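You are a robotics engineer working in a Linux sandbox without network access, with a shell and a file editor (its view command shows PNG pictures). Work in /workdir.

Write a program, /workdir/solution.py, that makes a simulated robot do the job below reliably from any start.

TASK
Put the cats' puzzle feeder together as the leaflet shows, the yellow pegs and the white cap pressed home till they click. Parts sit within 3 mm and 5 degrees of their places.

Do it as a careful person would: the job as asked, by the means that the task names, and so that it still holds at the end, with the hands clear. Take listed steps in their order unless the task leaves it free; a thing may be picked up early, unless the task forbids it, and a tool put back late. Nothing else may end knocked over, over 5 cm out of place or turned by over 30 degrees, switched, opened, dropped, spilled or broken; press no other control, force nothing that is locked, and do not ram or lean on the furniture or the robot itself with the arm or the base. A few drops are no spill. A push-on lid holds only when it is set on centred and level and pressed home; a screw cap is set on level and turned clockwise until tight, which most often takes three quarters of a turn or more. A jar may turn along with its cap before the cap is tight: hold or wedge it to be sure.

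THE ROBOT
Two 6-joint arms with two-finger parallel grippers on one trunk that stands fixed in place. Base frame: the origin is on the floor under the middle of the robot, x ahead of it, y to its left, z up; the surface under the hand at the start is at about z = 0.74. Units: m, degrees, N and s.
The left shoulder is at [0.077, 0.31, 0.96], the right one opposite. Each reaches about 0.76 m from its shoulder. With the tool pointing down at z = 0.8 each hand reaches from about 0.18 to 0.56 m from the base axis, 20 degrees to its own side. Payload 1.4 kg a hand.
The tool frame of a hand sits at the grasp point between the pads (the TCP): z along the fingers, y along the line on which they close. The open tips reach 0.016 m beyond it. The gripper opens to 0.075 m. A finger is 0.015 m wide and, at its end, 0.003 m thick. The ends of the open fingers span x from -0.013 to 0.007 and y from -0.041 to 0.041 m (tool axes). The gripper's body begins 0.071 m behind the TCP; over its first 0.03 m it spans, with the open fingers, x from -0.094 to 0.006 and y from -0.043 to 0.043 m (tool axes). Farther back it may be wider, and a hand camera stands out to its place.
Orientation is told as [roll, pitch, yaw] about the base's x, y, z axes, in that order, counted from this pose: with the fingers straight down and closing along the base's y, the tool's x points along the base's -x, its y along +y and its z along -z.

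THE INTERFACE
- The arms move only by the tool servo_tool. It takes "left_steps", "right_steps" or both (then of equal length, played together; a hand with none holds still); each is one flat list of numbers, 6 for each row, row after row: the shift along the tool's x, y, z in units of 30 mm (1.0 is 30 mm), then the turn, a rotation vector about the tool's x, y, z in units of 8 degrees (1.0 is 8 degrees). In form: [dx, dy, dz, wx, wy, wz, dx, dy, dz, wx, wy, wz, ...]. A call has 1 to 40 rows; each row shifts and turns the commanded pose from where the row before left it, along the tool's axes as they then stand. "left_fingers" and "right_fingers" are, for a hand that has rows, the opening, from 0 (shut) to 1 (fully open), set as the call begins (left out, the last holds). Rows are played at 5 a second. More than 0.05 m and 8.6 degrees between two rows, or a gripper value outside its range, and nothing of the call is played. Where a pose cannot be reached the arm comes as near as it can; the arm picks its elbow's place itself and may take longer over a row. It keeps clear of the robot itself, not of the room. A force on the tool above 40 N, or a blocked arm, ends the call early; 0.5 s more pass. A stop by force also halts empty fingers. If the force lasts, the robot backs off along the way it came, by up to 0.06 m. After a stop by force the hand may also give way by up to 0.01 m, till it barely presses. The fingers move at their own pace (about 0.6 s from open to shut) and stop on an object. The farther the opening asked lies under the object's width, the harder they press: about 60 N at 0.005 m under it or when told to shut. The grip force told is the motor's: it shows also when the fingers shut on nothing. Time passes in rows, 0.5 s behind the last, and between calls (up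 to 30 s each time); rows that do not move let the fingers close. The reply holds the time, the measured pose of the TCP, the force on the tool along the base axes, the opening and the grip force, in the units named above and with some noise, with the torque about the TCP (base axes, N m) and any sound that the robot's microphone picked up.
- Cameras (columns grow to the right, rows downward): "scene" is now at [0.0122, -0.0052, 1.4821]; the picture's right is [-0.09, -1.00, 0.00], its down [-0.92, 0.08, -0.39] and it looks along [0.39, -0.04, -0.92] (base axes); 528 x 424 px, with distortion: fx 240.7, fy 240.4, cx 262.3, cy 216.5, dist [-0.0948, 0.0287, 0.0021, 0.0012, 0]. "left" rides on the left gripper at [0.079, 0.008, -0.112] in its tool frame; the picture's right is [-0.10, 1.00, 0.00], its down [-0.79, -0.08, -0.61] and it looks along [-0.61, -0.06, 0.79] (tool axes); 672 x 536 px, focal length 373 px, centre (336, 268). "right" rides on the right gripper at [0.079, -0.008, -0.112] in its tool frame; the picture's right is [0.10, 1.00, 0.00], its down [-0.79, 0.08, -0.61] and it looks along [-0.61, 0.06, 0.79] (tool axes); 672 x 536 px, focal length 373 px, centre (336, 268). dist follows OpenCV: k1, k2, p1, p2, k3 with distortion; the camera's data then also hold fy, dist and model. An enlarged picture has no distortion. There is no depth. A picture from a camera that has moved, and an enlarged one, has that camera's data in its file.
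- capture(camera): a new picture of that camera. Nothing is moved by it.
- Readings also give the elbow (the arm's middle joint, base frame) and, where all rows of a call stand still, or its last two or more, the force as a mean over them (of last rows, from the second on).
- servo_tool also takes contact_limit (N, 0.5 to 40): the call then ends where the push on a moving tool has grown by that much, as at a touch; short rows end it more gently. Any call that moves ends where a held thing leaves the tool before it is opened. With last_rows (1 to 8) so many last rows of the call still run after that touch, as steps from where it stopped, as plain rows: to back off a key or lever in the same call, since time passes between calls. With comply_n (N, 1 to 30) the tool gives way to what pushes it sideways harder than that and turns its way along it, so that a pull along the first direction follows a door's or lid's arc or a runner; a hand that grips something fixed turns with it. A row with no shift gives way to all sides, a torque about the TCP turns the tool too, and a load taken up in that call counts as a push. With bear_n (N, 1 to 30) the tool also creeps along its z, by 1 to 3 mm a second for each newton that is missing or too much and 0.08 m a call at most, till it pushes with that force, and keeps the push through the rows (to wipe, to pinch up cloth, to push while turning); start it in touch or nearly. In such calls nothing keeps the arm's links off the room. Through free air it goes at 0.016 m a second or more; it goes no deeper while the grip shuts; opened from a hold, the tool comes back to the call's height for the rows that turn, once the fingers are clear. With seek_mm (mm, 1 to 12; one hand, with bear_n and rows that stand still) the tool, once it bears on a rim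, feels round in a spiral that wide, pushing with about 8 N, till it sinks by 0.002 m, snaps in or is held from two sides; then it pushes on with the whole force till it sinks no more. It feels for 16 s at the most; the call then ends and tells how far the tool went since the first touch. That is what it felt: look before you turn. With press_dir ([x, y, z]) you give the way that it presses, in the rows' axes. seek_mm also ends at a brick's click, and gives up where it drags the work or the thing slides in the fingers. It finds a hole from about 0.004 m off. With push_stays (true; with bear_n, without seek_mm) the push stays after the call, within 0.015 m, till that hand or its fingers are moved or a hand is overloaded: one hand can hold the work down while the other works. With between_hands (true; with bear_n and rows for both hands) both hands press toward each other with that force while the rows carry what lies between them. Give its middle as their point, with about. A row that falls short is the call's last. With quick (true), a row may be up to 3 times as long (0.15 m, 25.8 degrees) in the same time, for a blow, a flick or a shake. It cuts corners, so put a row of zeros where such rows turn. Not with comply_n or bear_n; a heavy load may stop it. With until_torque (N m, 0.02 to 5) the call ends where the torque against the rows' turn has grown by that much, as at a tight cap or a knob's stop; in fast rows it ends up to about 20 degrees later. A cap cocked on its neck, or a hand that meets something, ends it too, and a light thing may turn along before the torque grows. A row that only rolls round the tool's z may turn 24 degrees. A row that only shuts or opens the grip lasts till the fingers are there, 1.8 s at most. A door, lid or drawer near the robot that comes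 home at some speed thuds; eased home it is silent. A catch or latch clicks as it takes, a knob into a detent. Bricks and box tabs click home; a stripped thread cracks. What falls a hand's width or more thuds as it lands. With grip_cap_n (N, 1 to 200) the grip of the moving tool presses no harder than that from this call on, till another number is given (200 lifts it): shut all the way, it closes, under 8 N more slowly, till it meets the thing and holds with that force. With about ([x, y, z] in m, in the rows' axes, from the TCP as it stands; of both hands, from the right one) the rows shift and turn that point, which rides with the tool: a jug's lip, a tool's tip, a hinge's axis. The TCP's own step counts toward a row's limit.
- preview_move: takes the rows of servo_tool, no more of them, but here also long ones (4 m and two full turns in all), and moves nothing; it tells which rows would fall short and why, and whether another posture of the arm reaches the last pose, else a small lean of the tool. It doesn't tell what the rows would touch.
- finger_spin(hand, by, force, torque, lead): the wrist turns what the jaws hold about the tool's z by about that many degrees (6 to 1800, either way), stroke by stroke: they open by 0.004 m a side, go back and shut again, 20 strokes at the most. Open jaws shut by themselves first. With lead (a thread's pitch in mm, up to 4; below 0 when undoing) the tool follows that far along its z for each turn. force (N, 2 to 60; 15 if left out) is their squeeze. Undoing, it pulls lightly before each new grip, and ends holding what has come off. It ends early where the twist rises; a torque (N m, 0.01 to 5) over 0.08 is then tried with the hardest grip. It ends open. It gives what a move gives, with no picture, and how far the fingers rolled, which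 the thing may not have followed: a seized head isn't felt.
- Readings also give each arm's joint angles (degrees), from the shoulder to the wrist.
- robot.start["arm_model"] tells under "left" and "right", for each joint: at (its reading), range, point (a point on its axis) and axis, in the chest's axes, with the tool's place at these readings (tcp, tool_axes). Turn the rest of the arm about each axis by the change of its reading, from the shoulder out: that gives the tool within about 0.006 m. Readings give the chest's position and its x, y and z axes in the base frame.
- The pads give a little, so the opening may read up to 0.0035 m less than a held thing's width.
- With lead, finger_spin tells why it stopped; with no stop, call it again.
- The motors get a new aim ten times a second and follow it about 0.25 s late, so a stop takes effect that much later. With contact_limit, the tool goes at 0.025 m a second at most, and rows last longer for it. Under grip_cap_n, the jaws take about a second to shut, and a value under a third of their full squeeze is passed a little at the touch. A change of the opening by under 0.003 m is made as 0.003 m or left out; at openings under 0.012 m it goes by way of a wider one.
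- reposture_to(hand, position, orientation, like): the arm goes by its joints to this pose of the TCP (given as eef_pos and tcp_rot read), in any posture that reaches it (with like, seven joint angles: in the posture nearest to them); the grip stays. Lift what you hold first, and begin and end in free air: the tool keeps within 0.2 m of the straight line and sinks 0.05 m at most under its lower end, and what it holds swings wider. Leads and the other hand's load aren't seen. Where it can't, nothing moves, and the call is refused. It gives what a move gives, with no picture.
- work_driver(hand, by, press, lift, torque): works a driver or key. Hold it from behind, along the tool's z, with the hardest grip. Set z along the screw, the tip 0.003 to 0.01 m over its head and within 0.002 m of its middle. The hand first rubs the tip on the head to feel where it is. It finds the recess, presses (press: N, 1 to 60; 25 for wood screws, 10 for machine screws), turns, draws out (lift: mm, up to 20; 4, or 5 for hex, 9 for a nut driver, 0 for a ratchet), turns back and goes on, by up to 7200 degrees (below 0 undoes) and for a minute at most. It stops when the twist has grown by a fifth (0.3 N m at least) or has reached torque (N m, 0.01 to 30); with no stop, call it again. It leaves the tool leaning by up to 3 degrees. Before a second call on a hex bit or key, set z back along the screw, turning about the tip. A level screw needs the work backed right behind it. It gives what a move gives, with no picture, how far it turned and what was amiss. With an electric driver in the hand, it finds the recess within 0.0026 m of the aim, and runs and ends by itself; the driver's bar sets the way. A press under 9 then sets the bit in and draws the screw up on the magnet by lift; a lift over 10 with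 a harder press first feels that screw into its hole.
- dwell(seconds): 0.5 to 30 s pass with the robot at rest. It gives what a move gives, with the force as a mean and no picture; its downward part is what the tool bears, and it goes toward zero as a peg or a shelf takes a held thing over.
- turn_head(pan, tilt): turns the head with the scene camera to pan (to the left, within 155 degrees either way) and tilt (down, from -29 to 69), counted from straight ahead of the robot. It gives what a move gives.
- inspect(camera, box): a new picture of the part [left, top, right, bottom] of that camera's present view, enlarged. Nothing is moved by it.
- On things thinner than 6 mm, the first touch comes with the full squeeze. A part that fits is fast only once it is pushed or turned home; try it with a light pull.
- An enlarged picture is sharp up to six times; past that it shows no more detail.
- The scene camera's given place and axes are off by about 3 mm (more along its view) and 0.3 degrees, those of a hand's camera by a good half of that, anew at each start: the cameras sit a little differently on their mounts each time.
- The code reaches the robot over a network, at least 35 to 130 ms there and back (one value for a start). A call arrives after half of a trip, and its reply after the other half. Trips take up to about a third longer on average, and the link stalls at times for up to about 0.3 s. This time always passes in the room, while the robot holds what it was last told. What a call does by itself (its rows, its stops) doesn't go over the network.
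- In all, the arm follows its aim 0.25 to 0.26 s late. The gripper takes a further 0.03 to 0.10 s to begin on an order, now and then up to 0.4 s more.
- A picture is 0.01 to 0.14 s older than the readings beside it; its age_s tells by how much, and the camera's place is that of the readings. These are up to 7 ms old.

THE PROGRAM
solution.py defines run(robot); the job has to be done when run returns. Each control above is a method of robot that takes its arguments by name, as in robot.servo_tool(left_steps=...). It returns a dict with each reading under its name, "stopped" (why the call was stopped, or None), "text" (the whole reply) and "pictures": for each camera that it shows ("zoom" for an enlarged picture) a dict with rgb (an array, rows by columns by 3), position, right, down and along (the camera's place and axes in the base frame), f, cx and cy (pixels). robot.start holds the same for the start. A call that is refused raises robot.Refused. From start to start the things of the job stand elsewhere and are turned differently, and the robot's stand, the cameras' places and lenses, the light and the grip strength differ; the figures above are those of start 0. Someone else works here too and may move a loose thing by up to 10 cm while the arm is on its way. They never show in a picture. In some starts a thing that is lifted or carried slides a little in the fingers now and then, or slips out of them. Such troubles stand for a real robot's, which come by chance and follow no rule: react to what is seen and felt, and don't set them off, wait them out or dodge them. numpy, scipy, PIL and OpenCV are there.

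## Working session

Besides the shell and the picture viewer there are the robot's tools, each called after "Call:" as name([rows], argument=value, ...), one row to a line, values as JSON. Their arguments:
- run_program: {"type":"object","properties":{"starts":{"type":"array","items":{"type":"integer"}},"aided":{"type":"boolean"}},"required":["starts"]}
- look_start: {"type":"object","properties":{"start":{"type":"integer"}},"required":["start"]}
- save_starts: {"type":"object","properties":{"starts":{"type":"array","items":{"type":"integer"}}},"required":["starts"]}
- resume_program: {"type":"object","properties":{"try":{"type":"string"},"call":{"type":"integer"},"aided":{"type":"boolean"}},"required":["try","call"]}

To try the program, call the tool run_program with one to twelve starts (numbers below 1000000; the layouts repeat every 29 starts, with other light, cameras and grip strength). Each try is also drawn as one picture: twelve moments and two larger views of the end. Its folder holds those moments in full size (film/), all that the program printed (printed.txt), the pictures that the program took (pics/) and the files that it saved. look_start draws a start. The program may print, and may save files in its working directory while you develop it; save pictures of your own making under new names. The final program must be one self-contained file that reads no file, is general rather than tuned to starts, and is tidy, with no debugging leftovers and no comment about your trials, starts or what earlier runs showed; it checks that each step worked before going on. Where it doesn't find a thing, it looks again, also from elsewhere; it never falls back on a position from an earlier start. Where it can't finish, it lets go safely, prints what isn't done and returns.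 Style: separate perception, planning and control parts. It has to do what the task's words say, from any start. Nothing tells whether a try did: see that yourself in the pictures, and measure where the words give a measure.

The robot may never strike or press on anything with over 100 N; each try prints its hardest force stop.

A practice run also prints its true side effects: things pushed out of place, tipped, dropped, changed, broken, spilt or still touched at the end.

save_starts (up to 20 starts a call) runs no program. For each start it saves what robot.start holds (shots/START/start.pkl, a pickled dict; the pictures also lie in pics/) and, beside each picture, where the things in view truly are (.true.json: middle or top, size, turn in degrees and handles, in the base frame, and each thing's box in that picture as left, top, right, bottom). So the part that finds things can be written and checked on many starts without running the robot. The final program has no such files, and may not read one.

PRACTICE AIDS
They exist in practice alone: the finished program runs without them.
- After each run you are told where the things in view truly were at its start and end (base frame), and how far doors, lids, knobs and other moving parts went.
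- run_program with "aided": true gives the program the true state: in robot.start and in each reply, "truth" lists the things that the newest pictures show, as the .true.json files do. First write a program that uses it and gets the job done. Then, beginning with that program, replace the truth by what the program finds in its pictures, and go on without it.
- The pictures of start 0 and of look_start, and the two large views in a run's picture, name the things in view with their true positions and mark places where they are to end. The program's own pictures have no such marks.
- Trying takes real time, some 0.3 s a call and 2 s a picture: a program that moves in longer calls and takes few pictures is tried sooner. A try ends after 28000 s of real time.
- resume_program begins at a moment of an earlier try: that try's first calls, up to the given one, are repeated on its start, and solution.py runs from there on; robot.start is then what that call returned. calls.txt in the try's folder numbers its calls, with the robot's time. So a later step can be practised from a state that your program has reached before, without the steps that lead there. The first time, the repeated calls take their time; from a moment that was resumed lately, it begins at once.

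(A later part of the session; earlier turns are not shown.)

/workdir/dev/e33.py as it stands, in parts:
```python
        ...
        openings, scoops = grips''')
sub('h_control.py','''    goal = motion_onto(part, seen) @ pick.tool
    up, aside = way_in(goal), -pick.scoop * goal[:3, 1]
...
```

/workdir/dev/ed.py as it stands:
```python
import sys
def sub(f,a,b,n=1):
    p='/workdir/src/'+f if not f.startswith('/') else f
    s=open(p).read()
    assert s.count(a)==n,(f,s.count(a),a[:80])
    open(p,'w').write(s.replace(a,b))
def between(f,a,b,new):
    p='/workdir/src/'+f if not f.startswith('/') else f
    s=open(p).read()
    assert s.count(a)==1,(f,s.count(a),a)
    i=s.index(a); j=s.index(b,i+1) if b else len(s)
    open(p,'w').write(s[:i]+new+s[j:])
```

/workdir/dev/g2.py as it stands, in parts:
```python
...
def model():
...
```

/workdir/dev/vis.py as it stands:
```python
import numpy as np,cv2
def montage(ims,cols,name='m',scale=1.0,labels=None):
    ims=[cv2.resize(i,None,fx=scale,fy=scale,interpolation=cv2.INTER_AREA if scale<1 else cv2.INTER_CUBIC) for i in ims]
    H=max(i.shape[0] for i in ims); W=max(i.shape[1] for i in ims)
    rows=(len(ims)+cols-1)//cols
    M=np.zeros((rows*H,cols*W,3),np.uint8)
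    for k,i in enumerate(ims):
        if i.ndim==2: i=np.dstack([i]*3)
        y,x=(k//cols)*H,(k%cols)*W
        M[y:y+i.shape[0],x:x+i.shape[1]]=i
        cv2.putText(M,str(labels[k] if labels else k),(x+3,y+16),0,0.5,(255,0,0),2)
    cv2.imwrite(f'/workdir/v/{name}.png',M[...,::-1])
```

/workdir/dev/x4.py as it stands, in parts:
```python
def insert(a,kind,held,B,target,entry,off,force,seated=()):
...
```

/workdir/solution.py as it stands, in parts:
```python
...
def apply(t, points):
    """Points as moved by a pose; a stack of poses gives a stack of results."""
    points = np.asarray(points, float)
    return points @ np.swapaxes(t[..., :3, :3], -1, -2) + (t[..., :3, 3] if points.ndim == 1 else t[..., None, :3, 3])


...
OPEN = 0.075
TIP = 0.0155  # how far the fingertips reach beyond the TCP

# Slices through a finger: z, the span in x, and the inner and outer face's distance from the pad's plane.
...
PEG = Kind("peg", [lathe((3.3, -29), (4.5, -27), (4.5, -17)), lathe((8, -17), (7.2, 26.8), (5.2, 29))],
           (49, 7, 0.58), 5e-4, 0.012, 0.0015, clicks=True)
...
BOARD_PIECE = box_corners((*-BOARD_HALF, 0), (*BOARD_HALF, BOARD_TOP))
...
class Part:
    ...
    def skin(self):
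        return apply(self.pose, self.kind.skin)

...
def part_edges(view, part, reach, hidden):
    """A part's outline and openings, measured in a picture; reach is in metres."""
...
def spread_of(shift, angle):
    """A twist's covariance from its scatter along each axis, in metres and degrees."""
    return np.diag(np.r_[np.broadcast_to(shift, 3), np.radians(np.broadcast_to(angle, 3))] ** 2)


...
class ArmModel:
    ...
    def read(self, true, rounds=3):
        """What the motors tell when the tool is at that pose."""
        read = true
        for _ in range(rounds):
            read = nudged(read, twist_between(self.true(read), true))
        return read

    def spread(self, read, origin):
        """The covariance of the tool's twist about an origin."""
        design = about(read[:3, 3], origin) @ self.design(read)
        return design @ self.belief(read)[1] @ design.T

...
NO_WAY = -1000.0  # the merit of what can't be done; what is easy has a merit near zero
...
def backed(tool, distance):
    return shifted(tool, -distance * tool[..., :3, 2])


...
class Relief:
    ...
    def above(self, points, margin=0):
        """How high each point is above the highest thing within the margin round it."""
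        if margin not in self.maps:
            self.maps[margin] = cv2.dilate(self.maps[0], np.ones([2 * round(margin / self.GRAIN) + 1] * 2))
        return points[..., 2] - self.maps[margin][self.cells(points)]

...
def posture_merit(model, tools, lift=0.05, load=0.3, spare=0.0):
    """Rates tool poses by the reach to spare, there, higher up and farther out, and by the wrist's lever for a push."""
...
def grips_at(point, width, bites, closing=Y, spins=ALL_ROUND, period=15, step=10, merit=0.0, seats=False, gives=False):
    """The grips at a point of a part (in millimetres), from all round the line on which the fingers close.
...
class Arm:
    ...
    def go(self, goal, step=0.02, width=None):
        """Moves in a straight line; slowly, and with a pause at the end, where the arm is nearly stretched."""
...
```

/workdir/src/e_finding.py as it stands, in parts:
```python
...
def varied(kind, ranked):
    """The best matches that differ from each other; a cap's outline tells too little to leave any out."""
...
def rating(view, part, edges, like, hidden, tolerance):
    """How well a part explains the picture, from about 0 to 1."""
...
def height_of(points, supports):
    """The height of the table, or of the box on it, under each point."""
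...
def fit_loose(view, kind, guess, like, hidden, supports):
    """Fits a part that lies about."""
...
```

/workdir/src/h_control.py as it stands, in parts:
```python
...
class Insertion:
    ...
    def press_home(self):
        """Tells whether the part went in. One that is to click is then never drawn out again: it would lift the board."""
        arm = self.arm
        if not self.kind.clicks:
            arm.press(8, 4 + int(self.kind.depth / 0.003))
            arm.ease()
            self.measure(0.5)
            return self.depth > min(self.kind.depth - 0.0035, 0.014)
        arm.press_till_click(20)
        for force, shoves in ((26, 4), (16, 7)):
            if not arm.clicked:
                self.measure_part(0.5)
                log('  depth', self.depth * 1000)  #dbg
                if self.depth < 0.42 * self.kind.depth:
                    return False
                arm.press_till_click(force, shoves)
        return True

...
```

View /workdir/v/m.png

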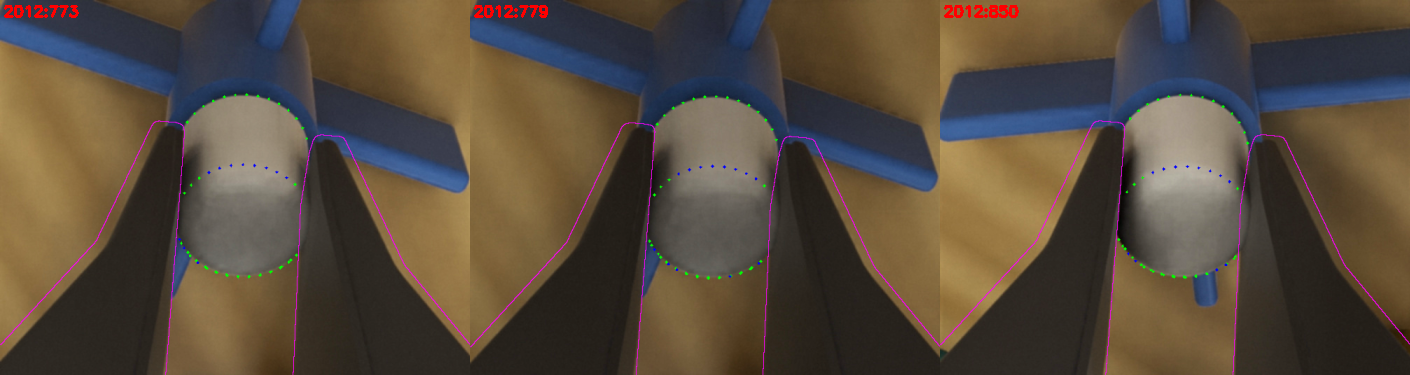

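```bash
cd /workdir; awk '$1>=127 && $1<=236' runs/041_start2001/log.txt | grep -vE "   ! " | cut -c1-120 | head -75; python3 dev/lk.py 041_start2001 158 159 229 s=.7
```

```text
127   held cup [0.3 -0.1 -0.0 | 0.1 -0.2 -0.0] score 0.96
127 ONWARD Seating -0.21 left r0.49 tilt10 spin-5 lean-1 m19 el59 [372.3 -77.8 783.5]
130   held cup [0.1 0.0 -0.1 | -0.1 0.1 0.1] score 0.91
131   board [-0.7 -0.4 -0.2 | -0.2 0.2 -0.0] share 0.90
133   held cup [0.2 -0.0 -0.2 | -0.0 0.2 -0.0] score 0.93
134   board [-0.0 0.3 -0.3 | -0.1 0.0 0.1] share 0.92
135     go l [-0.5 0.5 0.1 | 0.1 -0.0 -0.1] w 44.70
136     go l [-1.1 -0.1 -0.0 | -0.1 -0.1 -0.1] w 44.70
137   press 4 5 False z 51.84
138   held cup [0.8 0.0 -0.9 | -0.0 0.5 0.0] score 0.91
139   board [-1.0 -0.8 -0.4 | 0.1 0.0 -0.0] share 0.91
139 landed cup foot-entry [0.8 0.7 -3.8] miss [-0.6 3.3 0.0] tilt 0.61
140   press 8 8 False z 51.68
141   eased z 54.21
142   held cup [0.0 0.0 -0.1 | 0.0 0.0 0.1] score 0.90
143   board [0.2 0.1 0.6 | 0.0 -0.0 -0.0] share 0.91
146   held cup [-1.1 -0.1 1.2 | 0.1 -0.7 0.2] score 0.91
147   board [0.9 0.1 0.3 | -0.0 -0.0 -0.0] share 0.88
149   held cup [0.1 0.0 -0.1 | -0.1 0.1 0.0] score 0.94
150   board [-0.7 -0.5 -0.8 | -0.0 0.1 -0.1] share 0.90
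151     go l [-0.8 0.9 0.3 | 0.2 0.0 -0.1] w 44.70
152     go l [-0.4 -0.4 1.0 | -0.1 -0.1 -0.0] w 44.70
153   press 4 5 False z 52.14
154   held cup [0.9 0.0 -0.9 | 0.0 0.4 0.2] score 0.90
155   board [-0.5 0.3 -0.2 | 0.0 0.0 0.1] share 0.91
155 landed cup foot-entry [0.3 -0.8 -4.0] miss [-1.3 2.0 0.0] tilt 0.29
156   press 8 8 False z 51.72
157   eased z 55.15
158   held cup [-0.5 -0.1 0.5 | 0.1 -0.4 0.1] score 0.92
159   board [0.3 -0.2 0.3 | 0.0 -0.0 0.0] share 0.91
162   held cup [-0.6 0.0 0.6 | -0.0 -0.4 -0.0] score 0.91
163   board [0.8 0.6 0.1 | 0.0 0.0 -0.0] share 0.89
165   held cup [0.2 0.0 -0.2 | -0.0 0.2 -0.1] score 0.93
166   board [-0.5 -0.5 0.1 | -0.0 -0.0 -0.0] share 0.90
167     go l [-1.3 0.7 0.8 | -0.0 0.0 -0.1] w 44.70
168     go l [-0.3 -0.2 1.2 | 0.1 -0.1 0.0] w 44.70
169   press 4 5 False z 56.09
170   held cup [-0.0 0.0 -0.0 | -0.1 -0.1 0.1] score 0.94
171   board [-0.8 -0.1 -0.5 | 0.0 0.0 0.0] share 0.91
171 landed cup foot-entry [2.8 -3.5 -0.6] miss [2.5 -3.1 0.0] tilt 0.66
172     go l [-1.4 1.9 -16.5 | 0.8 0.6 -0.1] w 44.70
175   held cup [-0.2 -0.0 0.3 | 0.1 -0.1 0.0] score 0.91
176   board [0.1 -0.4 0.7 | -0.0 0.0 -0.1] share 0.89
178   held cup [0.2 -0.0 -0.2 | -0.1 0.2 -0.1] score 0.93
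179   board [-0.2 0.1 -0.5 | -0.0 0.0 -0.0] share 0.91
180     go l [0.2 -0.3 0.1 | -0.1 -0.1 -0.0] w 44.70
181     go l [-0.4 0.1 -0.1 | -0.0 -0.0 0.0] w 44.70
182   press 4 5 False z 52.08
183   held cup [0.9 0.1 -1.0 | -0.0 0.4 0.1] score 0.91
184   board [-0.6 -0.1 -0.3 | 0.0 -0.0 0.1] share 0.90
184 landed cup foot-entry [0.3 -0.6 -3.9] miss [-1.3 2.1 0.0] tilt 0.06
185   press 8 8 False z 51.82
186   eased z 54.98
187   held cup [-0.8 0.0 0.8 | -0.0 -0.6 0.3] score 0.93
188   board [0.6 -0.3 0.6 | 0.0 -0.0 0.0] share 0.90
191   held cup [-0.3 -0.1 0.4 | 0.2 -0.2 0.1] score 0.91
192   board [1.0 0.9 0.6 | 0.0 0.0 0.1] share 0.88
194   held cup [0.2 0.1 -0.2 | 0.0 0.2 -0.1] score 0.93
195   board [-0.3 0.2 -0.4 | -0.0 0.0 -0.0] share 0.89
196     go l [-1.0 0.1 0.3 | -0.0 -0.0 -0.1] w 44.70
197     go l [-0.4 -0.1 0.7 | 0.1 -0.0 0.1] w 44.70
198   press 4 5 False z 51.96
199   held cup [0.9 0.0 -1.0 | -0.1 0.4 0.1] score 0.91
200   board [-0.4 -0.1 -0.5 | 0.0 0.0 0.1] share 0.90
200 landed cup foot-entry [0.1 -0.7 -3.9] miss [-1.4 1.9 0.0] tilt 0.11
201   press 8 8 False z 51.54
202   eased z 51.82
203   held cup [0.1 0.0 -0.1 | -0.0 0.3 0.2] score 0.88
204   board [-0.1 -0.2 0.4 | 0.0 -0.0 -0.0] share 0.90
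207   held cup [-1.2 -0.1 1.4 | 0.2 -0.8 0.0] score 0.92
208   board [0.8 0.1 0.6 | -0.1 0.1 -0.0] share 0.88
210   held cup [0.2 0.0 -0.3 | -0.0 0.2 -0.2] score 0.93
211   board [-1.0 -0.4 -0.4 | -0.0 -0.0 -0.1] share 0.90
212     go l [-0.8 0.3 1.5 | -0.0 -0.1 -0.0] w 44.70
213     go l [0.1 -0.6 0.9 | -0.2 -0.1 0.0] w 44.70
```

View /workdir/v/m.png

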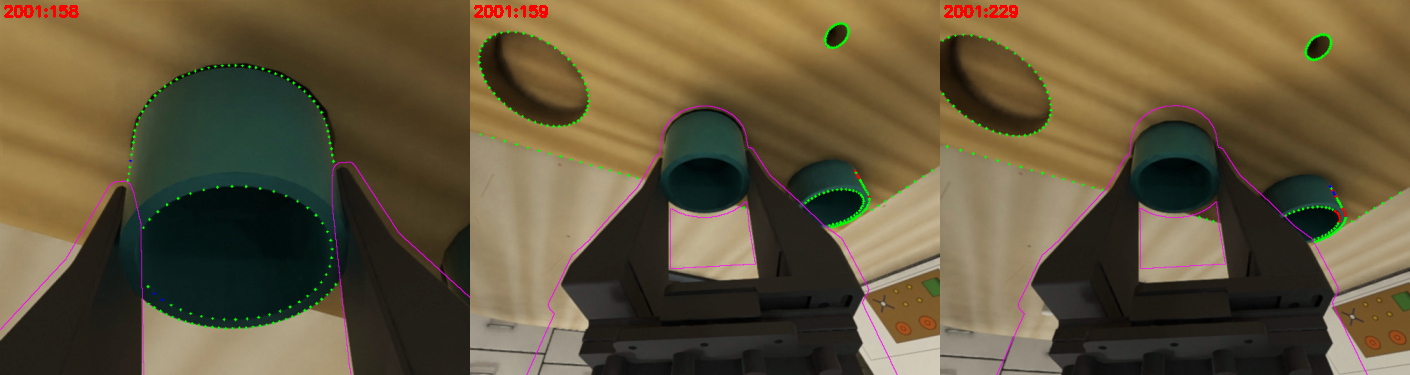

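```bash
cd /workdir; python3 - <<'EOF'
import sys; sys.path.insert(0,'dev')
from ed import *
sub('h_control.py','if self.depth < 0.42 * self.kind.depth:','if self.depth < self.kind.depth - 0.007:')
EOF
cat dev/build.py; python3 dev/build.py --final; wc solution.py; python3 -m pyflakes solution.py 2>&1 | head; python3 - <<'EOF'
import ast,re,collections
s=open('/workdir/solution.py').read(); t=ast.parse(s)
names=collections.Counter(re.findall(r'[A-Za-z_]\w*',s))
for n in ast.walk(t):
    if isinstance(n,(ast.FunctionDef,ast.ClassDef)) and names[n.name]<2: print('unused def',n.name)
    if isinstance(n,ast.Name) and isinstance(n.ctx,ast.Store) and names[n.id]<2: print('unused var',n.id,n.lineno)
    if isinstance(n,ast.alias) and names[(n.asname or n.name).split('.')[0]]<2: print('unused import',n.name)
    if isinstance(n,ast.FunctionDef):
        used={m.id for m in ast.walk(n) if isinstance(m,ast.Name) and isinstance(m.ctx,ast.Load)}
        for a in n.args.args:
            if a.arg not in used and a.arg!='self': print('unused arg',n.name,a.arg)
        for m in ast.walk(n):
            if isinstance(m,ast.Name) and isinstance(m.ctx,ast.Store) and m.id not in used and m.id!='_': print('unused local',n.name,m.id)
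for i,l in enumerate(s.split('\n')):
    if len(l)>120: print(i+1,len(l),l.strip()[:140])
EOF
```

```text
import sys,glob
final='--final' in sys.argv
extra=[a for a in sys.argv[1:] if not a.startswith('--')]
files=sorted(glob.glob('/workdir/src/*.py'))
txt=''.join(open(f).read() for f in files)
if final: txt=''.join(l for l in txt.splitlines(True) if not l.rstrip().endswith('#dbg')).rstrip()+'\n'
open('/workdir/dev/lib.py','w').write(txt)
if '--lib' not in sys.argv:
    open('/workdir/solution.py','w').write(txt+''.join('\n'+open(f).read() for f in extra))
  2692  16123 134225 solution.py
python3.13: No module named pyflakes
unused var TIP 133
unused def __post_init__
unused def __bool__
845 123 return np.vstack([np.zeros((0, 3))] + [c[0] for c in circles]), np.vstack([np.zeros((0, 2))] + [c[1] for c in circles])
1048 122 if kind is PEG and abs(lying.tilt - 90) < 9 and np.ptp(height_of(lying.skin(), supports)) == 0:  # nothing props it up
1093 124 part = max((fit_loose(near, kind, guess, like[window], others[window], supports) for guess in varied(kind, ranked)),
1232 129 moments = np.triu(np.tile(self.MASSES, (5, 1))) @ middles - np.cumsum(self.MASSES[::-1])[::-1, None] * points[..., 1:, :]
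1240 122 """The share of each unknown that holds at a pose: the remainder fades with the way from where it was measured."""
1309 122 for roll, nearer in itertools.product(np.radians(np.arange(-4, 5) * reach / 32), np.array([-1, 0, 1]) * reach / 8000):
1371 121 return replace(seen, score=bonus + rating(near, seen, part_edges(near, seen, 0.001, hidden), like, hidden, 7e-4))
1540 125 for level, back in sorted(itertools.product(np.arange(ends[:, 2, 3].min(), 1.05, 0.012), (0, 0.03, 0.06, 0.1)), key=sum):
1570 126 STEEP = [spin + roll for spin in (0, 180) for roll in (-41, -38, -35, -30, 30, 35, 38, 41)]  # to reach far across a lying peg
1597 121 records += grips_at(25 * spoke + (0, 21 * y, 2.5), 3.3, [10], sign * spoke, merit=-0.5, gives=True, **turned)
1806 121 merits = posture_merit(self.models[side], tools, self.kind.depth + 0.04, 0.9 if self.kind.clicks else 0.4, 0.014)
1837 122 space = giver.query(apply(backed(tool, np.array([[0], [0.03]])), points), distance_upper_bound=0.012)[0].min()
1841 122 tilt, spin, lean = np.array(list(itertools.product(range(-15, 76, 15), range(-105, 106, 15), range(0, 76, 15)))).T
1874 123 merits[(np.array(inland) < 0.06) | (self.relief.above(spots, round(self.kind.radius + 0.02, 2)) < -0.002)] = NO_WAY
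2004 121 fit = np.all(least >= np.minimum(now - 0.001, 0.012), 1) & (apply(boards[:, -1], BOARD_PIECE)[..., 0].min(1) > front)
2069 127 low, step = np.maximum(pixels.min(0), 2), (np.minimum(pixels.max(0), size - 2) - np.maximum(pixels.min(0), 2)) / (4, 2)
2149 122 """Draws back by that much, and inward as far as the reach asks for. After a push, that takes more than one go."""
2265 130 spread = self.model.spread(self.read, origin) + spread_of((0.002 * slack, 0.002 * slack, 0.0004), (0.1, 0.1, 0.5 * slack))
2437 122 """Tells whether the part went in. One that is to click is then never drawn out again: it would lift the board."""
```

```bash
cd /workdir; for n in 845 1048 1093 1309 1371 1540 1570 1597 1837 1841 1874 2004; do sed -n "$((n-1)),$((n+1))p" solution.py; echo ---; done; sed -n 1,22p solution.py
```

```text
               for middle, radius in openings if is_free(middle, seated)]
    return np.vstack([np.zeros((0, 3))] + [c[0] for c in circles]), np.vstack([np.zeros((0, 2))] + [c[1] for c in circles])

---
    lying = Part(kind, current)
    if kind is PEG and abs(lying.tilt - 90) < 9 and np.ptp(height_of(lying.skin(), supports)) == 0:  # nothing props it up
        current = turned_about(current, lying.position, turn_onto(current[:3, 2], unit(current[:3, 2] * (1, 1, 0))))
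---
                       colour_evidence(kind, like[window], others[window]), reach)
        part = max((fit_loose(near, kind, guess, like[window], others[window], supports) for guess in varied(kind, ranked)),
                   key=lambda p: p.score - 0.0004 * p.tilt * (kind is not PEG))
---
    best = (-np.inf, board)
    for roll, nearer in itertools.product(np.radians(np.arange(-4, 5) * reach / 32), np.array([-1, 0, 1]) * reach / 8000):
        guess = shifted(swung(roll * Z) @ board, nearer * view.camera[:3, 2])
---
        seen = polish(near, replace(part, pose=start), hidden, spread, reaches, pose(start[:3, :3], part.position))
        return replace(seen, score=bonus + rating(near, seen, part_edges(near, seen, 0.001, hidden), like, hidden, 7e-4))
    fits = [fit(part.pose, 0.04), fit(matches([part.pose[:3, :3]])[0][1], 0.04)]
---
    found = ends
    for level, back in sorted(itertools.product(np.arange(ends[:, 2, 3].min(), 1.05, 0.012), (0, 0.03, 0.06, 0.1)), key=sum):
        poses = stations(model.side, ends, level, back)
---
ALL_ROUND = range(0, 360, 15)
STEEP = [spin + roll for spin in (0, 180) for roll in (-41, -38, -35, -30, 30, 35, 38, 41)]  # to reach far across a lying peg

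---
        for spoke in rot(Y, range(0, -181, -30)) @ X:  # on the wall
            records += grips_at(25 * spoke + (0, 21 * y, 2.5), 3.3, [10], sign * spoke, merit=-0.5, gives=True, **turned)
        for spoke in rot(Y, (-36, -144)) @ X:  # from the arch to the opposite foot
---
            tool, points = held.pose @ grip.tool, hand_points(grip.width + RELEASE)
            space = giver.query(apply(backed(tool, np.array([[0], [0.03]])), points), distance_upper_bound=0.012)[0].min()
            if space > 0.005 and not touches(self.kind, grip.tool, hand_points(grip.width + 0.009)):
---
                                    min(grip.width + RELEASE, OPEN)))
        tilt, spin, lean = np.array(list(itertools.product(range(-15, 76, 15), range(-105, 106, 15), range(0, 76, 15)))).T
        offers = np.concatenate([pose(rot(X, -lean * SIDE[side]) @ facing(side, np.array(point), tilt, spin), point)
---
                  - 0.5 * ramp(np.array(inland), 0.13, 0.07) - 0.4 * (self.relief.above(spots, 0.08) < -0.002))
        merits[(np.array(inland) < 0.06) | (self.relief.above(spots, round(self.kind.radius + 0.02, 2)) < -0.002)] = NO_WAY
        best = np.argsort(-merits)[:6]
---
    now, least = from_board(boards[0, 0], obstacles), from_board(boards[:, 1:], obstacles).min(1)
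    fit = np.all(least >= np.minimum(now - 0.001, 0.012), 1) & (apply(boards[:, -1], BOARD_PIECE)[..., 0].min(1) > front)
    return np.where(fit, -0.8 * ramp(least - np.minimum(now, 0.03), 0, -0.018).max(1), NO_WAY)
---
"""Puts the cats' puzzle feeder together with two arms.

The file has five parts: geometry, models (robot and things), perception, planning and control.
Poses are 4 x 4 matrices, or stacks of them, in the base frame; lengths are in metres and angles in degrees.
"""
import itertools
from collections import Counter
from contextlib import suppress
from dataclasses import dataclass, replace

import cv2
import numpy as np
from scipy.ndimage import gaussian_filter1d, map_coordinates
from scipy.spatial import ConvexHull, KDTree
from scipy.spatial.transform import Rotation

# ======================================================================================================================
# Geometry
# ======================================================================================================================

X, Y, Z = np.eye(3)
```

```bash
cd /workdir; python3 - <<'EOF'
import sys,glob; sys.path.insert(0,'dev')
def S(a,b):
    hits=[f for f in glob.glob('/workdir/src/*.py') if a in open(f).read()]
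    assert len(hits)==1 and open(hits[0]).read().count(a)==1,(a,hits)
    s=open(hits[0]).read(); open(hits[0],'w').write(s.replace(a,b))
S("TIP = 0.0155  # how far the fingertips reach beyond the TCP\n","")
S("    return np.vstack([np.zeros((0, 3))] + [c[0] for c in circles]), np.vstack([np.zeros((0, 2))] + [c[1] for c in circles])",
  "    points, normals = zip((np.zeros((0, 3)), np.zeros((0, 2))), *circles)\n    return np.vstack(points), np.vstack(normals)")
S("    if kind is PEG and abs(lying.tilt - 90) < 9 and np.ptp(height_of(lying.skin(), supports)) == 0:  # nothing props it up",
  "    if kind is PEG and abs(lying.tilt - 90) < 9 and np.ptp(height_of(lying.skin(), supports)) == 0:  # not propped up")
S("""        part = max((fit_loose(near, kind, guess, like[window], others[window], supports) for guess in varied(kind, ranked)),
                   key=lambda p: p.score - 0.0004 * p.tilt * (kind is not PEG))""",
"""        fits = [fit_loose(near, kind, guess, like[window], others[window], supports) for guess in varied(kind, ranked)]
        part = max(fits, key=lambda p: p.score - 0.0004 * p.tilt * (kind is not PEG))""")
S("        moments = np.triu(np.tile(self.MASSES, (5, 1))) @ middles - np.cumsum(self.MASSES[::-1])[::-1, None] * points[..., 1:, :]",
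  "        borne = np.triu(np.tile(self.MASSES, (5, 1)))  # the masses that each joint bears\n        moments = borne @ middles - borne.sum(1, keepdims=True) * points[..., 1:, :]")
S("The share of each unknown that holds at a pose: the remainder fades with the way from where it was measured.","The share of each unknown that holds at a pose: the remainder fades away from where it was measured.")
S("    for roll, nearer in itertools.product(np.radians(np.arange(-4, 5) * reach / 32), np.array([-1, 0, 1]) * reach / 8000):",
  "    rolls, approaches = np.radians(np.arange(-4, 5) * reach / 32), np.array([-1, 0, 1]) * reach / 8000\n    for roll, nearer in itertools.product(rolls, approaches):")
S("        return replace(seen, score=bonus + rating(near, seen, part_edges(near, seen, 0.001, hidden), like, hidden, 7e-4))",
  "        edges = part_edges(near, seen, 0.001, hidden)\n        return replace(seen, score=bonus + rating(near, seen, edges, like, hidden, 0.0007))")
S("    for level, back in sorted(itertools.product(np.arange(ends[:, 2, 3].min(), 1.05, 0.012), (0, 0.03, 0.06, 0.1)), key=sum):",
  "    levels = np.arange(ends[:, 2, 3].min(), 1.05, 0.012)\n    for level, back in sorted(itertools.product(levels, (0, 0.03, 0.06, 0.1)), key=sum):")
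S("STEEP = [spin + roll for spin in (0, 180) for roll in (-41, -38, -35, -30, 30, 35, 38, 41)]  # to reach far across a lying peg",
  "# The hand's turns about a lying peg with which it reaches far across it.\nSTEEP = [spin + roll for spin in (0, 180) for roll in (-41, -38, -35, -30, 30, 35, 38, 41)]")
S("            records += grips_at(25 * spoke + (0, 21 * y, 2.5), 3.3, [10], sign * spoke, merit=-0.5, gives=True, **turned)",
  "            records += grips_at(25 * spoke + (0, 21 * y, 2.5), 3.3, [10], sign * spoke, merit=-0.5, gives=True,\n                                **turned)")
S("        merits = posture_merit(self.models[side], tools, self.kind.depth + 0.04, 0.9 if self.kind.clicks else 0.4, 0.014)",
  "        load = 0.9 if self.kind.clicks else 0.4\n        merits = posture_merit(self.models[side], tools, self.kind.depth + 0.04, load, 0.014)")
S("            space = giver.query(apply(backed(tool, np.array([[0], [0.03]])), points), distance_upper_bound=0.012)[0].min()",
  "            swept = apply(backed(tool, np.array([[0], [0.03]])), points)\n            space = giver.query(swept, distance_upper_bound=0.012)[0].min()")
S("        tilt, spin, lean = np.array(list(itertools.product(range(-15, 76, 15), range(-105, 106, 15), range(0, 76, 15)))).T",
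  "        tilt, spin, lean = np.mgrid[-15:76:15, -105:106:15, 0:76:15].reshape(3, -1)")
S("        merits[(np.array(inland) < 0.06) | (self.relief.above(spots, round(self.kind.radius + 0.02, 2)) < -0.002)] = NO_WAY",
  "        crowded = self.relief.above(spots, round(self.kind.radius + 0.02, 2)) < -0.002\n        merits[crowded | (np.array(inland) < 0.06)] = NO_WAY")
S("    fit = np.all(least >= np.minimum(now - 0.001, 0.012), 1) & (apply(boards[:, -1], BOARD_PIECE)[..., 0].min(1) > front)",
  "    nearest = apply(boards[:, -1], BOARD_PIECE)[..., 0].min(1)\n    fit = np.all(least >= np.minimum(now - 0.001, 0.012), 1) & (nearest > front)")
S("        low, step = np.maximum(pixels.min(0), 2), (np.minimum(pixels.max(0), size - 2) - np.maximum(pixels.min(0), 2)) / (4, 2)",
  "        low, high = np.maximum(pixels.min(0), 2), np.minimum(pixels.max(0), size - 2)\n        step = (high - low) / (4, 2)")
S("Draws back by that much, and inward as far as the reach asks for. After a push, that takes more than one go.","Draws back by that much, and inward as far as the reach asks for. After a push, it takes several goes.")
S("        spread = self.model.spread(self.read, origin) + spread_of((0.002 * slack, 0.002 * slack, 0.0004), (0.1, 0.1, 0.5 * slack))",
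  "        astray = spread_of((0.002 * slack, 0.002 * slack, 0.0004), (0.1, 0.1, 0.5 * slack))\n        spread = self.model.spread(self.read, origin) + astray")
S("Tells whether the part went in. One that is to click is then never drawn out again: it would lift the board.","Presses the landed part down, and tells whether it went in.")
EOF
python3 dev/build.py --final; awk 'length>120{print FILENAME": "FNR}' solution.py; grep -nE "\bTIP\b" solution.py dev/dbg.py; sed -n '/^def is_free/,$p' src/e_finding.py | sed -n '38,400p'
```

```text
    found, looked = agreement(edges, 0.001)
    return board, found / (looked + 20)


def find_board(view, seated, hidden):
    """The board's pose, or None."""
    hue, saturation, value = hsv(plan_view(view, TABLE + BOARD_TOP))
    wood = hue_near(hue, 39, 7) * ramp(saturation, 0.38, 0.48) * ramp(value, 0.15, 0.25)
    wood = np.maximum(wood, 0.6 * ramp(saturation, 0.38, 0.48))  # or parts on it
    guess, cover = find_rectangle(wood, BOARD_HALF)
    spread = spread_of((0.01, 0.01, 1e-5), (1e-3, 1e-3, 5))
    board, share = max((fit_board(view, guess @ pose(rot(Z, yaw)), seated, hidden, spread) for yaw in (0, 180)),
                       key=lambda fit: fit[1])
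    return board if cover > 0.3 and share > 0.5 else None


def level_camera(view, board):
    """The correction of a camera's pose (in its own frame) that puts the empty board level and on the table."""
    seen, _ = fit_board(view, board, [], view.cover([]), spread_of(0.004, (0.35, 0.35, 2)), (0.003, 0.002, 0.0015))
    levelled = pose(turn_onto(seen[:3, 2], Z) @ seen[:3, :3], (*seen[:2, 3], TABLE))
    return inverse(view.camera) @ levelled @ inverse(seen) @ view.camera


def find_trays(view):
    """The convex pieces of the trays."""
    hue, saturation, value = hsv(plan_view(view, TABLE + 0.006))
    dark = (value < 0.45) & (value > 0.08) & ((saturation < 0.14) | ((np.abs(hue - 205) < 50) & (saturation < 0.4)))
    evidence = np.float32(dark) + cv2.morphologyEx(np.float32(dark), cv2.MORPH_CLOSE, np.ones((19, 19))) * ~dark * 0.7
    evidence[:int((0.25 - WORK_LOW[0]) / CELL)] = 0
    hue, saturation, _ = hsv(plan_view(view, TABLE + 0.02))
    rack = hue_near(hue, 30, 6) * ramp(saturation, 0.38, 0.46) * ramp(saturation, 0.72, 0.64)
    probes = np.array([(x, 0.051, 0) for x in np.linspace(-0.1, 0.1, 15)]
                      + [(0.08, y, 0) for y in np.linspace(-0.065, -0.005, 6)])
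    pieces = []
    for _ in range(2):
        frame, cover = find_rectangle(evidence, (0.125, 0.0825))
        if cover < 0.45:
            break
        rim = cv2.convexHull(np.int32(plan_cells(apply(frame, block((-135, -95, 0), (135, 95, 0))))))
        cv2.fillConvexPoly(evidence, rim, 0)
        turned = [frame @ pose(rot(Z, yaw)) for yaw in (0, 180)]
        wood = [map_coordinates(rack, plan_cells(apply(f, probes)).T[::-1], order=1).mean() for f in turned]
        model = SPINNER_TRAY if max(wood) > 0.25 else CUP_TRAY
        frame = fit_tray(view, turned[int(np.argmax(wood))], model)
        pieces += [apply(frame, piece) for piece in model]
    return pieces


def fit_tray(view, guess, model):
    def measure(frame, reach):
        points, normals = silhouette(view, [apply(frame, model[0])], 6)
        return [find_edges(view, points, normals, reach * view.scale(frame[:3, 3]), view.cover([]), hollow_strength)]
    return refine(guess, measure, spread_of((0.01, 0.01, 1e-5), (1e-3, 1e-3, 5)), (0.01, 0.006, 0.003, 0.002))[0]


def match(view, kind, poses, evidence, reach):
    """Slides each pose across the picture to where the part best covers the evidence (1 for, -1 against, 0 hidden).

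    Returns (gain, pose) pairs, best first; the gain is in pixels.
    """
    middle = np.mean([p[:3, 3] for p in poses], 0)
    scale = view.scale(middle)
    shrink = min(1.0, 28 / (kind.radius * scale))
    spread = max(np.linalg.norm(p[:3, 3] - middle) for p in poses)
    half, slide = int((kind.radius + spread) * 1.35 * scale * shrink) + 3, int(reach * scale * shrink) + 1
    centre = view.project(middle)
    size = 2 * (half + slide) + 1
    to_patch = np.c_[np.eye(2) * shrink, half + slide - centre * shrink]
    patch = cv2.warpAffine(np.float32(evidence), to_patch, (size, size), flags=cv2.INTER_LINEAR)
    results = []
    for candidate in poses:
        shape = np.zeros((2 * half + 1, 2 * half + 1), np.uint8)
        for piece in kind.pieces:
            corners = (view.project(apply(candidate, piece)) - centre) * shrink + half
            cv2.fillConvexPoly(shape, cv2.convexHull(np.int32(corners * 16)), 1, shift=4)
        margin = cv2.dilate(shape, np.ones((5, 5), np.uint8)) - shape
        fit = (cv2.matchTemplate(patch, np.float32(shape), cv2.TM_CCORR)
               - 0.5 * cv2.matchTemplate(np.maximum(patch, 0), np.float32(margin), cv2.TM_CCORR))
        _, gain, _, cell = cv2.minMaxLoc(fit)
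        offset = view.camera[:3, :2] @ ((np.array(cell) - slide) / shrink / scale)
        results.append((gain / shrink ** 2, shifted(candidate, offset)))
    return sorted(results, key=lambda r: -r[0])


def varied(kind, ranked):
    """The best matches that differ from each other; a cap's outline tells too little to leave any out."""
    chosen, apart = [], 40 if kind is CAP else 16
    for gain, candidate in ranked:
        if kind is not CAP and (len(chosen) == 6 or gain < ranked[0][0] - 0.25 * abs(ranked[0][0])):
            break
        if all(turn_apart(kind, candidate, c) > apart or gap(candidate, c)[0] > 0.01 for c in chosen):
            chosen.append(candidate)
    return chosen


def colour_evidence(kind, like, hidden):
    return (2 * like - 1 if kind is not CAP else 1.3 * like - 0.3) * ~hidden


def coverage(view, part, like, hidden):
    """The share of a part's unhidden pixels that have its colour."""
    mask = view.cover(part.pieces()) & ~hidden
    return float(like[mask].mean()) if mask.any() else 0.0


def cap_shading(view, cap):
    """How well the light and shade on a cap fit its pose: what faces up is bright, and its bore is dark."""
    side, spokes = lathe(*[(9, z) for z in range(-7, 7, 3)], count=16), np.tile(ring(1, 0, 16), (5, 1))
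    faces = lathe((1, 9), (4, 9), (6, 9), (6.7, -9), (1, -9), (2.5, -9), count=16)
    points = apply(cap, np.vstack([side, faces]))
    normals = np.vstack([spokes, np.outer(np.sign(faces[:, 2]), Z)]) @ cap[:3, :3].T
    expected = (0.7 + 0.3 * normals[:, 2]) * np.where(np.arange(len(points)) < len(points) - 32, 1, 0.45)
    facing = np.maximum(np.sum(normals * unit(view.eye - points), 1) - 0.1, 0)
    (a, shared), (_, b) = np.cov(expected, view.colours(view.project(points))[:, 2], aweights=facing)
    return shared / np.sqrt((a + 0.001) * (b + 0.001))


def shading(view, part, hidden):
    """How well the light and shade on a part fit its pose; this tells it from a mirror image with the same outline."""
    pixels = np.argwhere(cv2.erode(np.uint8(view.cover(part.pieces()) & ~hidden), np.ones((5, 5))))[:, ::-1]
    if len(pixels) < 20:
        return 0.0
    pixels = pixels[::len(pixels) // 400 + 1]
    eye, rays = apply(inverse(part.pose), view.eye), view.rays(pixels) @ part.pose[:3, :3]
    nearest, upward = np.full(len(rays), np.inf), np.zeros(len(rays))
    for faces in part.kind.faces:
        slopes = rays @ faces[:, :3].T
        ranges = -(faces[:, :3] @ eye + faces[:, 3]) / slopes
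        entries = np.where(slopes < 0, ranges, -np.inf)
        hit = entries.max(1) < np.minimum(np.where(slopes > 0, ranges, np.inf).min(1), nearest)
        nearest[hit], upward[hit] = entries[hit].max(1), faces[entries[hit].argmax(1), :3] @ part.pose[2, :3]
    (a, shared), (_, b) = np.cov(0.4 * upward, np.log(view.rgb[pixels[:, 1], pixels[:, 0]].max(1) + 0.02))
    return shared / np.sqrt((a + 0.002) * (b + 0.002))


def rating(view, part, edges, like, hidden, tolerance):
    """How well a part explains the picture, from about 0 to 1."""
    found, looked = agreement(edges, tolerance)
    colour = coverage(view, part, like, hidden)
    if part.kind is CAP:
        colour = min(colour / 0.5, 1) * cap_shading(view, part.pose)
    if part.kind in (LID, TUNNEL):
        colour *= 0.85 + 0.5 * shading(view, part, hidden)
    return 0.6 * found / (looked + 4) + 0.4 * colour


def height_of(points, supports):
    """The height of the table, or of the box on it, under each point."""
    heights = np.full(len(points), TABLE)
    for box in supports:
        sides = np.array([box[4] - box[0], box[2] - box[0]])[:, :2]
        within = np.linalg.norm(sides, axis=1) / 2 - np.abs((points - box.mean(0))[:, :2] @ unit(sides).T)
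        heights = np.where(within.min(1) > 0.0025, np.maximum(heights, box[:, 2].max()), heights)
    return heights


def rest(view, part, like, supports):
    """Slides a part along the line of sight till what is seen of it stands on something."""
    points, sight = part.skin(), unit(part.position - view.eye)
    borne = view.lookup(like > 0.3, view.project(points)) | (part.kind is CAP)
    if part.kind in (PEG, TUNNEL) and part.tilt < 15:
        borne &= part.kind.skin[:, 2] > -0.0172  # its pins may stand in holes

    def sunk(step):
        moved = points + step * sight
        return np.mean(moved[:, 2] < np.where(borne, height_of(moved, supports), TABLE) - 0.001) > 0.01
    return shifted(part.pose, (next(filter(sunk, np.arange(-0.05, 0.04, 0.0005)), 0.0) - 0.0015) * sight)


def fit_loose(view, kind, guess, like, hidden, supports):
    """Fits a part that lies about."""
    def measure(candidate, reach):
        return part_edges(view, Part(kind, candidate), reach, hidden)
    sight = unit(guess[:3, 3] - view.eye)
    spread = spread_of(0.005, 8)
    spread[:3, :3] -= np.outer(sight, sight) * (0.005 ** 2 - 0.001 ** 2)
    current = refine(guess, measure, spread, (0.004, 0.003, 0.002) if kind is not CAP else (0.002, 0.002))[0]
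    lying = Part(kind, current)
    if kind is PEG and abs(lying.tilt - 90) < 9 and np.ptp(height_of(lying.skin(), supports)) == 0:  # not propped up
        current = turned_about(current, lying.position, turn_onto(current[:3, 2], unit(current[:3, 2] * (1, 1, 0))))
        spread[3:5, 3:5] *= 0.01
    current, _, edges = refine(rest(view, Part(kind, current), like, supports), measure, spread, (0.002, 0.0015, 0.001))
    return Part(kind, current, rating(view, Part(kind, current), edges, like, hidden, 0.0012))


def stands_out(view, colours):
    """How much each pixel is paler or brighter than its surroundings, from 0 to 1: glare on the table isn't."""
    _, saturation, value = colours
    return np.maximum(ramp(surroundings(view, saturation, 0.03) - saturation, 0.03, 0.07),
                      ramp(value - surroundings(view, value, 0.03), 0.12, 0.2))


def find_parts(view, kinds, ignored, supports):
    """The loose parts of these kinds that a picture shows outside the ignored pixels."""
    colours = hsv(view.rgb)
    likes = {kind: likeness(kind, colours) * ~ignored for kind in KINDS}
    patches = {kind: cv2.erode(np.uint8(likes[kind] > 0.6), np.ones((3, 3))) > 0 for kind in KINDS if kind is not CAP}
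    parts = []
    for kind in kinds:
        others = ignored | np.any([patch for other, patch in patches.items() if other is not kind], 0)
        if kind is CAP:  # gleams on the other parts are white, too
            others |= view.cover([piece for part in parts for piece in part.pieces()], 2)
            likes[kind] *= stands_out(view, colours)
        parts += find_kind(view, kind, likes[kind] * ~others, others, supports)
    return parts


def find_kind(view, kind, like, others, supports):
    """Explains the patches of a kind's colour by parts: the largest patch first, or for the cap the roundest."""
    parts, unexplained = [], cv2.morphologyEx(np.uint8(like > 0.5), cv2.MORPH_OPEN, np.ones((3, 3)))
    for _ in range(14):
        count, labels, stats, middles = cv2.connectedComponentsWithStats(unexplained)
        areas, lengths = stats[:, cv2.CC_STAT_AREA], stats[:, 2:4].max(1)
        spots, least = view.on_level(middles, TABLE + 0.015), (0.5 if kind is CAP else 0.25) * kind.area
        patches = [i for i in range(1, count) if areas[i] > least * view.scale(spots[i]) ** 2]
        if not patches or (kind is CAP and any(part.score > 0.8 for part in parts)):
            break
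        patch = max(patches, key=lambda i: areas[i] / lengths[i] ** 2 if kind is CAP else areas[i])
        spot = spots[patch]
        reach = np.clip(lengths[patch] / view.scale(spot) / 2 - 0.3 * kind.radius, 0.012, 0.08)
        near, window = view.crop(spot, 1.4 * kind.radius + reach + 0.01)
        ranked = match(near, kind, [pose(turned, spot) for turned in likely_turns(kind)],
                       colour_evidence(kind, like[window], others[window]), reach)
        fits = [fit_loose(near, kind, guess, like[window], others[window], supports) for guess in varied(kind, ranked)]
        part = max(fits, key=lambda p: p.score - 0.0004 * p.tilt * (kind is not PEG))
        covered = near.cover(part.pieces(), 2)
        if VERBOSE: print('  cand', kind.name, (part.position * 1000).round(), round(part.tilt), round(part.score, 2), round(unexplained[window][covered].sum() / kind.area / view.scale(spot) ** 2, 2))  #dbg
        if part.score > 0.5 and unexplained[window][covered].sum() > 0.3 * kind.area * view.scale(spot) ** 2:
            parts.append(part)
            like[window][covered] = unexplained[window][covered] = 0
            others[window] |= near.cover(part.pieces())
        else:
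            unexplained[labels == patch] = 0
    return parts


@dataclass
class Scene:
    """What stands where."""
    board: np.ndarray
    seated: list  # of SEATS
    loose: list
    trays: list
    walls: list
    table: np.ndarray

    def supports(self):
        return self.trays + [apply(self.board, BOARD_PIECE)]

    def feeder(self):
        """The convex pieces of what stands on the board."""
        return [apply(self.board, AXLE_PIECE)] + [p for seat in self.seated for p in seat.within(self.board).pieces()]

    def irrelevant(self, view):
        """The pixels in which no loose part is looked for."""
        ground = view.ground(TABLE + 0.02)
        beyond = (ground[..., 0] > SHELVES + 0.01) | (np.abs(ground[..., 1]) > WORK_HIGH[1])
        for side in ConvexHull(self.table[:, :2]).equations:
            beyond |= ground[..., :2] @ side[:2] + side[2] > 0.02
        return beyond | view.cover(self.feeder() + self.walls[1:], 0.002 * view.f / (view.eye[2] - TABLE))

    def due(self):
        """The empty seats of the leaflet's first unfinished step."""
        empty = [seat for seat in SEATS if seat not in self.seated]
        return [seat for seat in empty if seat.kind is empty[0].kind]

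    def parts(self, kind):
        return [part for part in self.loose if part.kind is kind]

    def standing_in(self, seat):
        """The loose part that stands in a seat without having been pressed home, or None."""
        place = seat.within(self.board)
        return next((part for part in self.parts(seat.kind) if np.linalg.norm(part.position - place.position) < 0.011
                     and turn_apart(part.kind, part.pose, place.pose) < 12), None)


def still_seated(view, board, seated, loose):
    """The seated parts, less those that aren't seen in their seats while one too many of their kind lies about."""
    surplus = Counter(part.kind for part in loose if part.score > 0.75)
    surplus.subtract(seat.kind for seat in SEATS if seat not in seated)
    colours, present, nearer = hsv(view.rgb), [], view.cover([])
    for seat in sorted(seated, key=lambda s: np.linalg.norm(s.within(board).position - view.eye)):
        shown = view.cover(seat.within(board).pieces()) & ~nearer
        capped = any(np.allclose(other.position[:2], seat.position[:2]) for other in present)
        if capped or surplus[seat.kind] <= 0 or likeness(seat.kind, colours[:, shown]).sum() >= 0.3 * shown.sum():
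            present.append(seat)
            nearer |= shown
    return [seat for seat in seated if seat in present]


def find_in_seats(view, scene):
    """The parts that stand in the seats that are due."""
    parts = []
    for seat in scene.due():
        place = seat.within(scene.board)
        if not view.inside(view.project(place.position), 30):
            continue
        near, _ = view.crop(place.position, seat.kind.radius + 0.02)
        others = [other.within(scene.board) for other in scene.seated if other.kind is not SPINNER]
        hidden = near.cover([piece for other in others for piece in other.pieces()
                             if near.local(other.position)[2] < near.local(place.position)[2]])
        seen, _, edges = refine(place.pose, lambda p, reach: part_edges(near, replace(place, pose=p), reach, hidden),
                                spread_of((0.0012, 0.0012, 0.004), 2), (0.004, 0.003, 0.002, 0.0015))
        part = replace(place, pose=seen)
        part.score = rating(near, part, edges, likeness(seat.kind, hsv(near.rgb)), hidden, 0.0012)
        if VERBOSE: print('  in seat', seat.kind.name, round(part.score, 2))  #dbg
        if part.score > 0.62:
            parts.append(part)
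    return parts


def find_loose(view, scene, kinds, hidden):
    """The parts of these kinds that a picture shows and that aren't seated yet, the clearest first."""
    found = find_in_seats(view, scene)
    ignored = hidden | scene.irrelevant(view) | view.cover([piece for part in found for piece in part.pieces()], 4)
    found += [part for part in find_parts(view, kinds, ignored, scene.supports()) if part.position[0] < SHELVES - 0.015]
    return sorted(found, key=lambda part: -part.score)


def survey(view, seated):
    """The scene in an overview of the table, or None if the board isn't found."""
    board = find_board(view, seated, view.cover([]))
    if board is None:
        return None
    scene = Scene(board, seated, [], find_trays(view), find_walls(view), find_table(view))
    found = find_loose(view, scene, KINDS, view.cover([]))
    scene.seated = still_seated(view, board, seated, found)
    wanted = Counter(seat.kind for seat in SEATS if seat not in scene.seated)
    scene.loose = [part for kind in KINDS for part in [p for p in found if p.kind is kind][:wanted[kind]]]
    return scene
```

```bash
cd /workdir; python3 dev/build.py dev/dbg.py; python3 -c "import solution"; rm -f log.txt
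```

```text
(no output)
```

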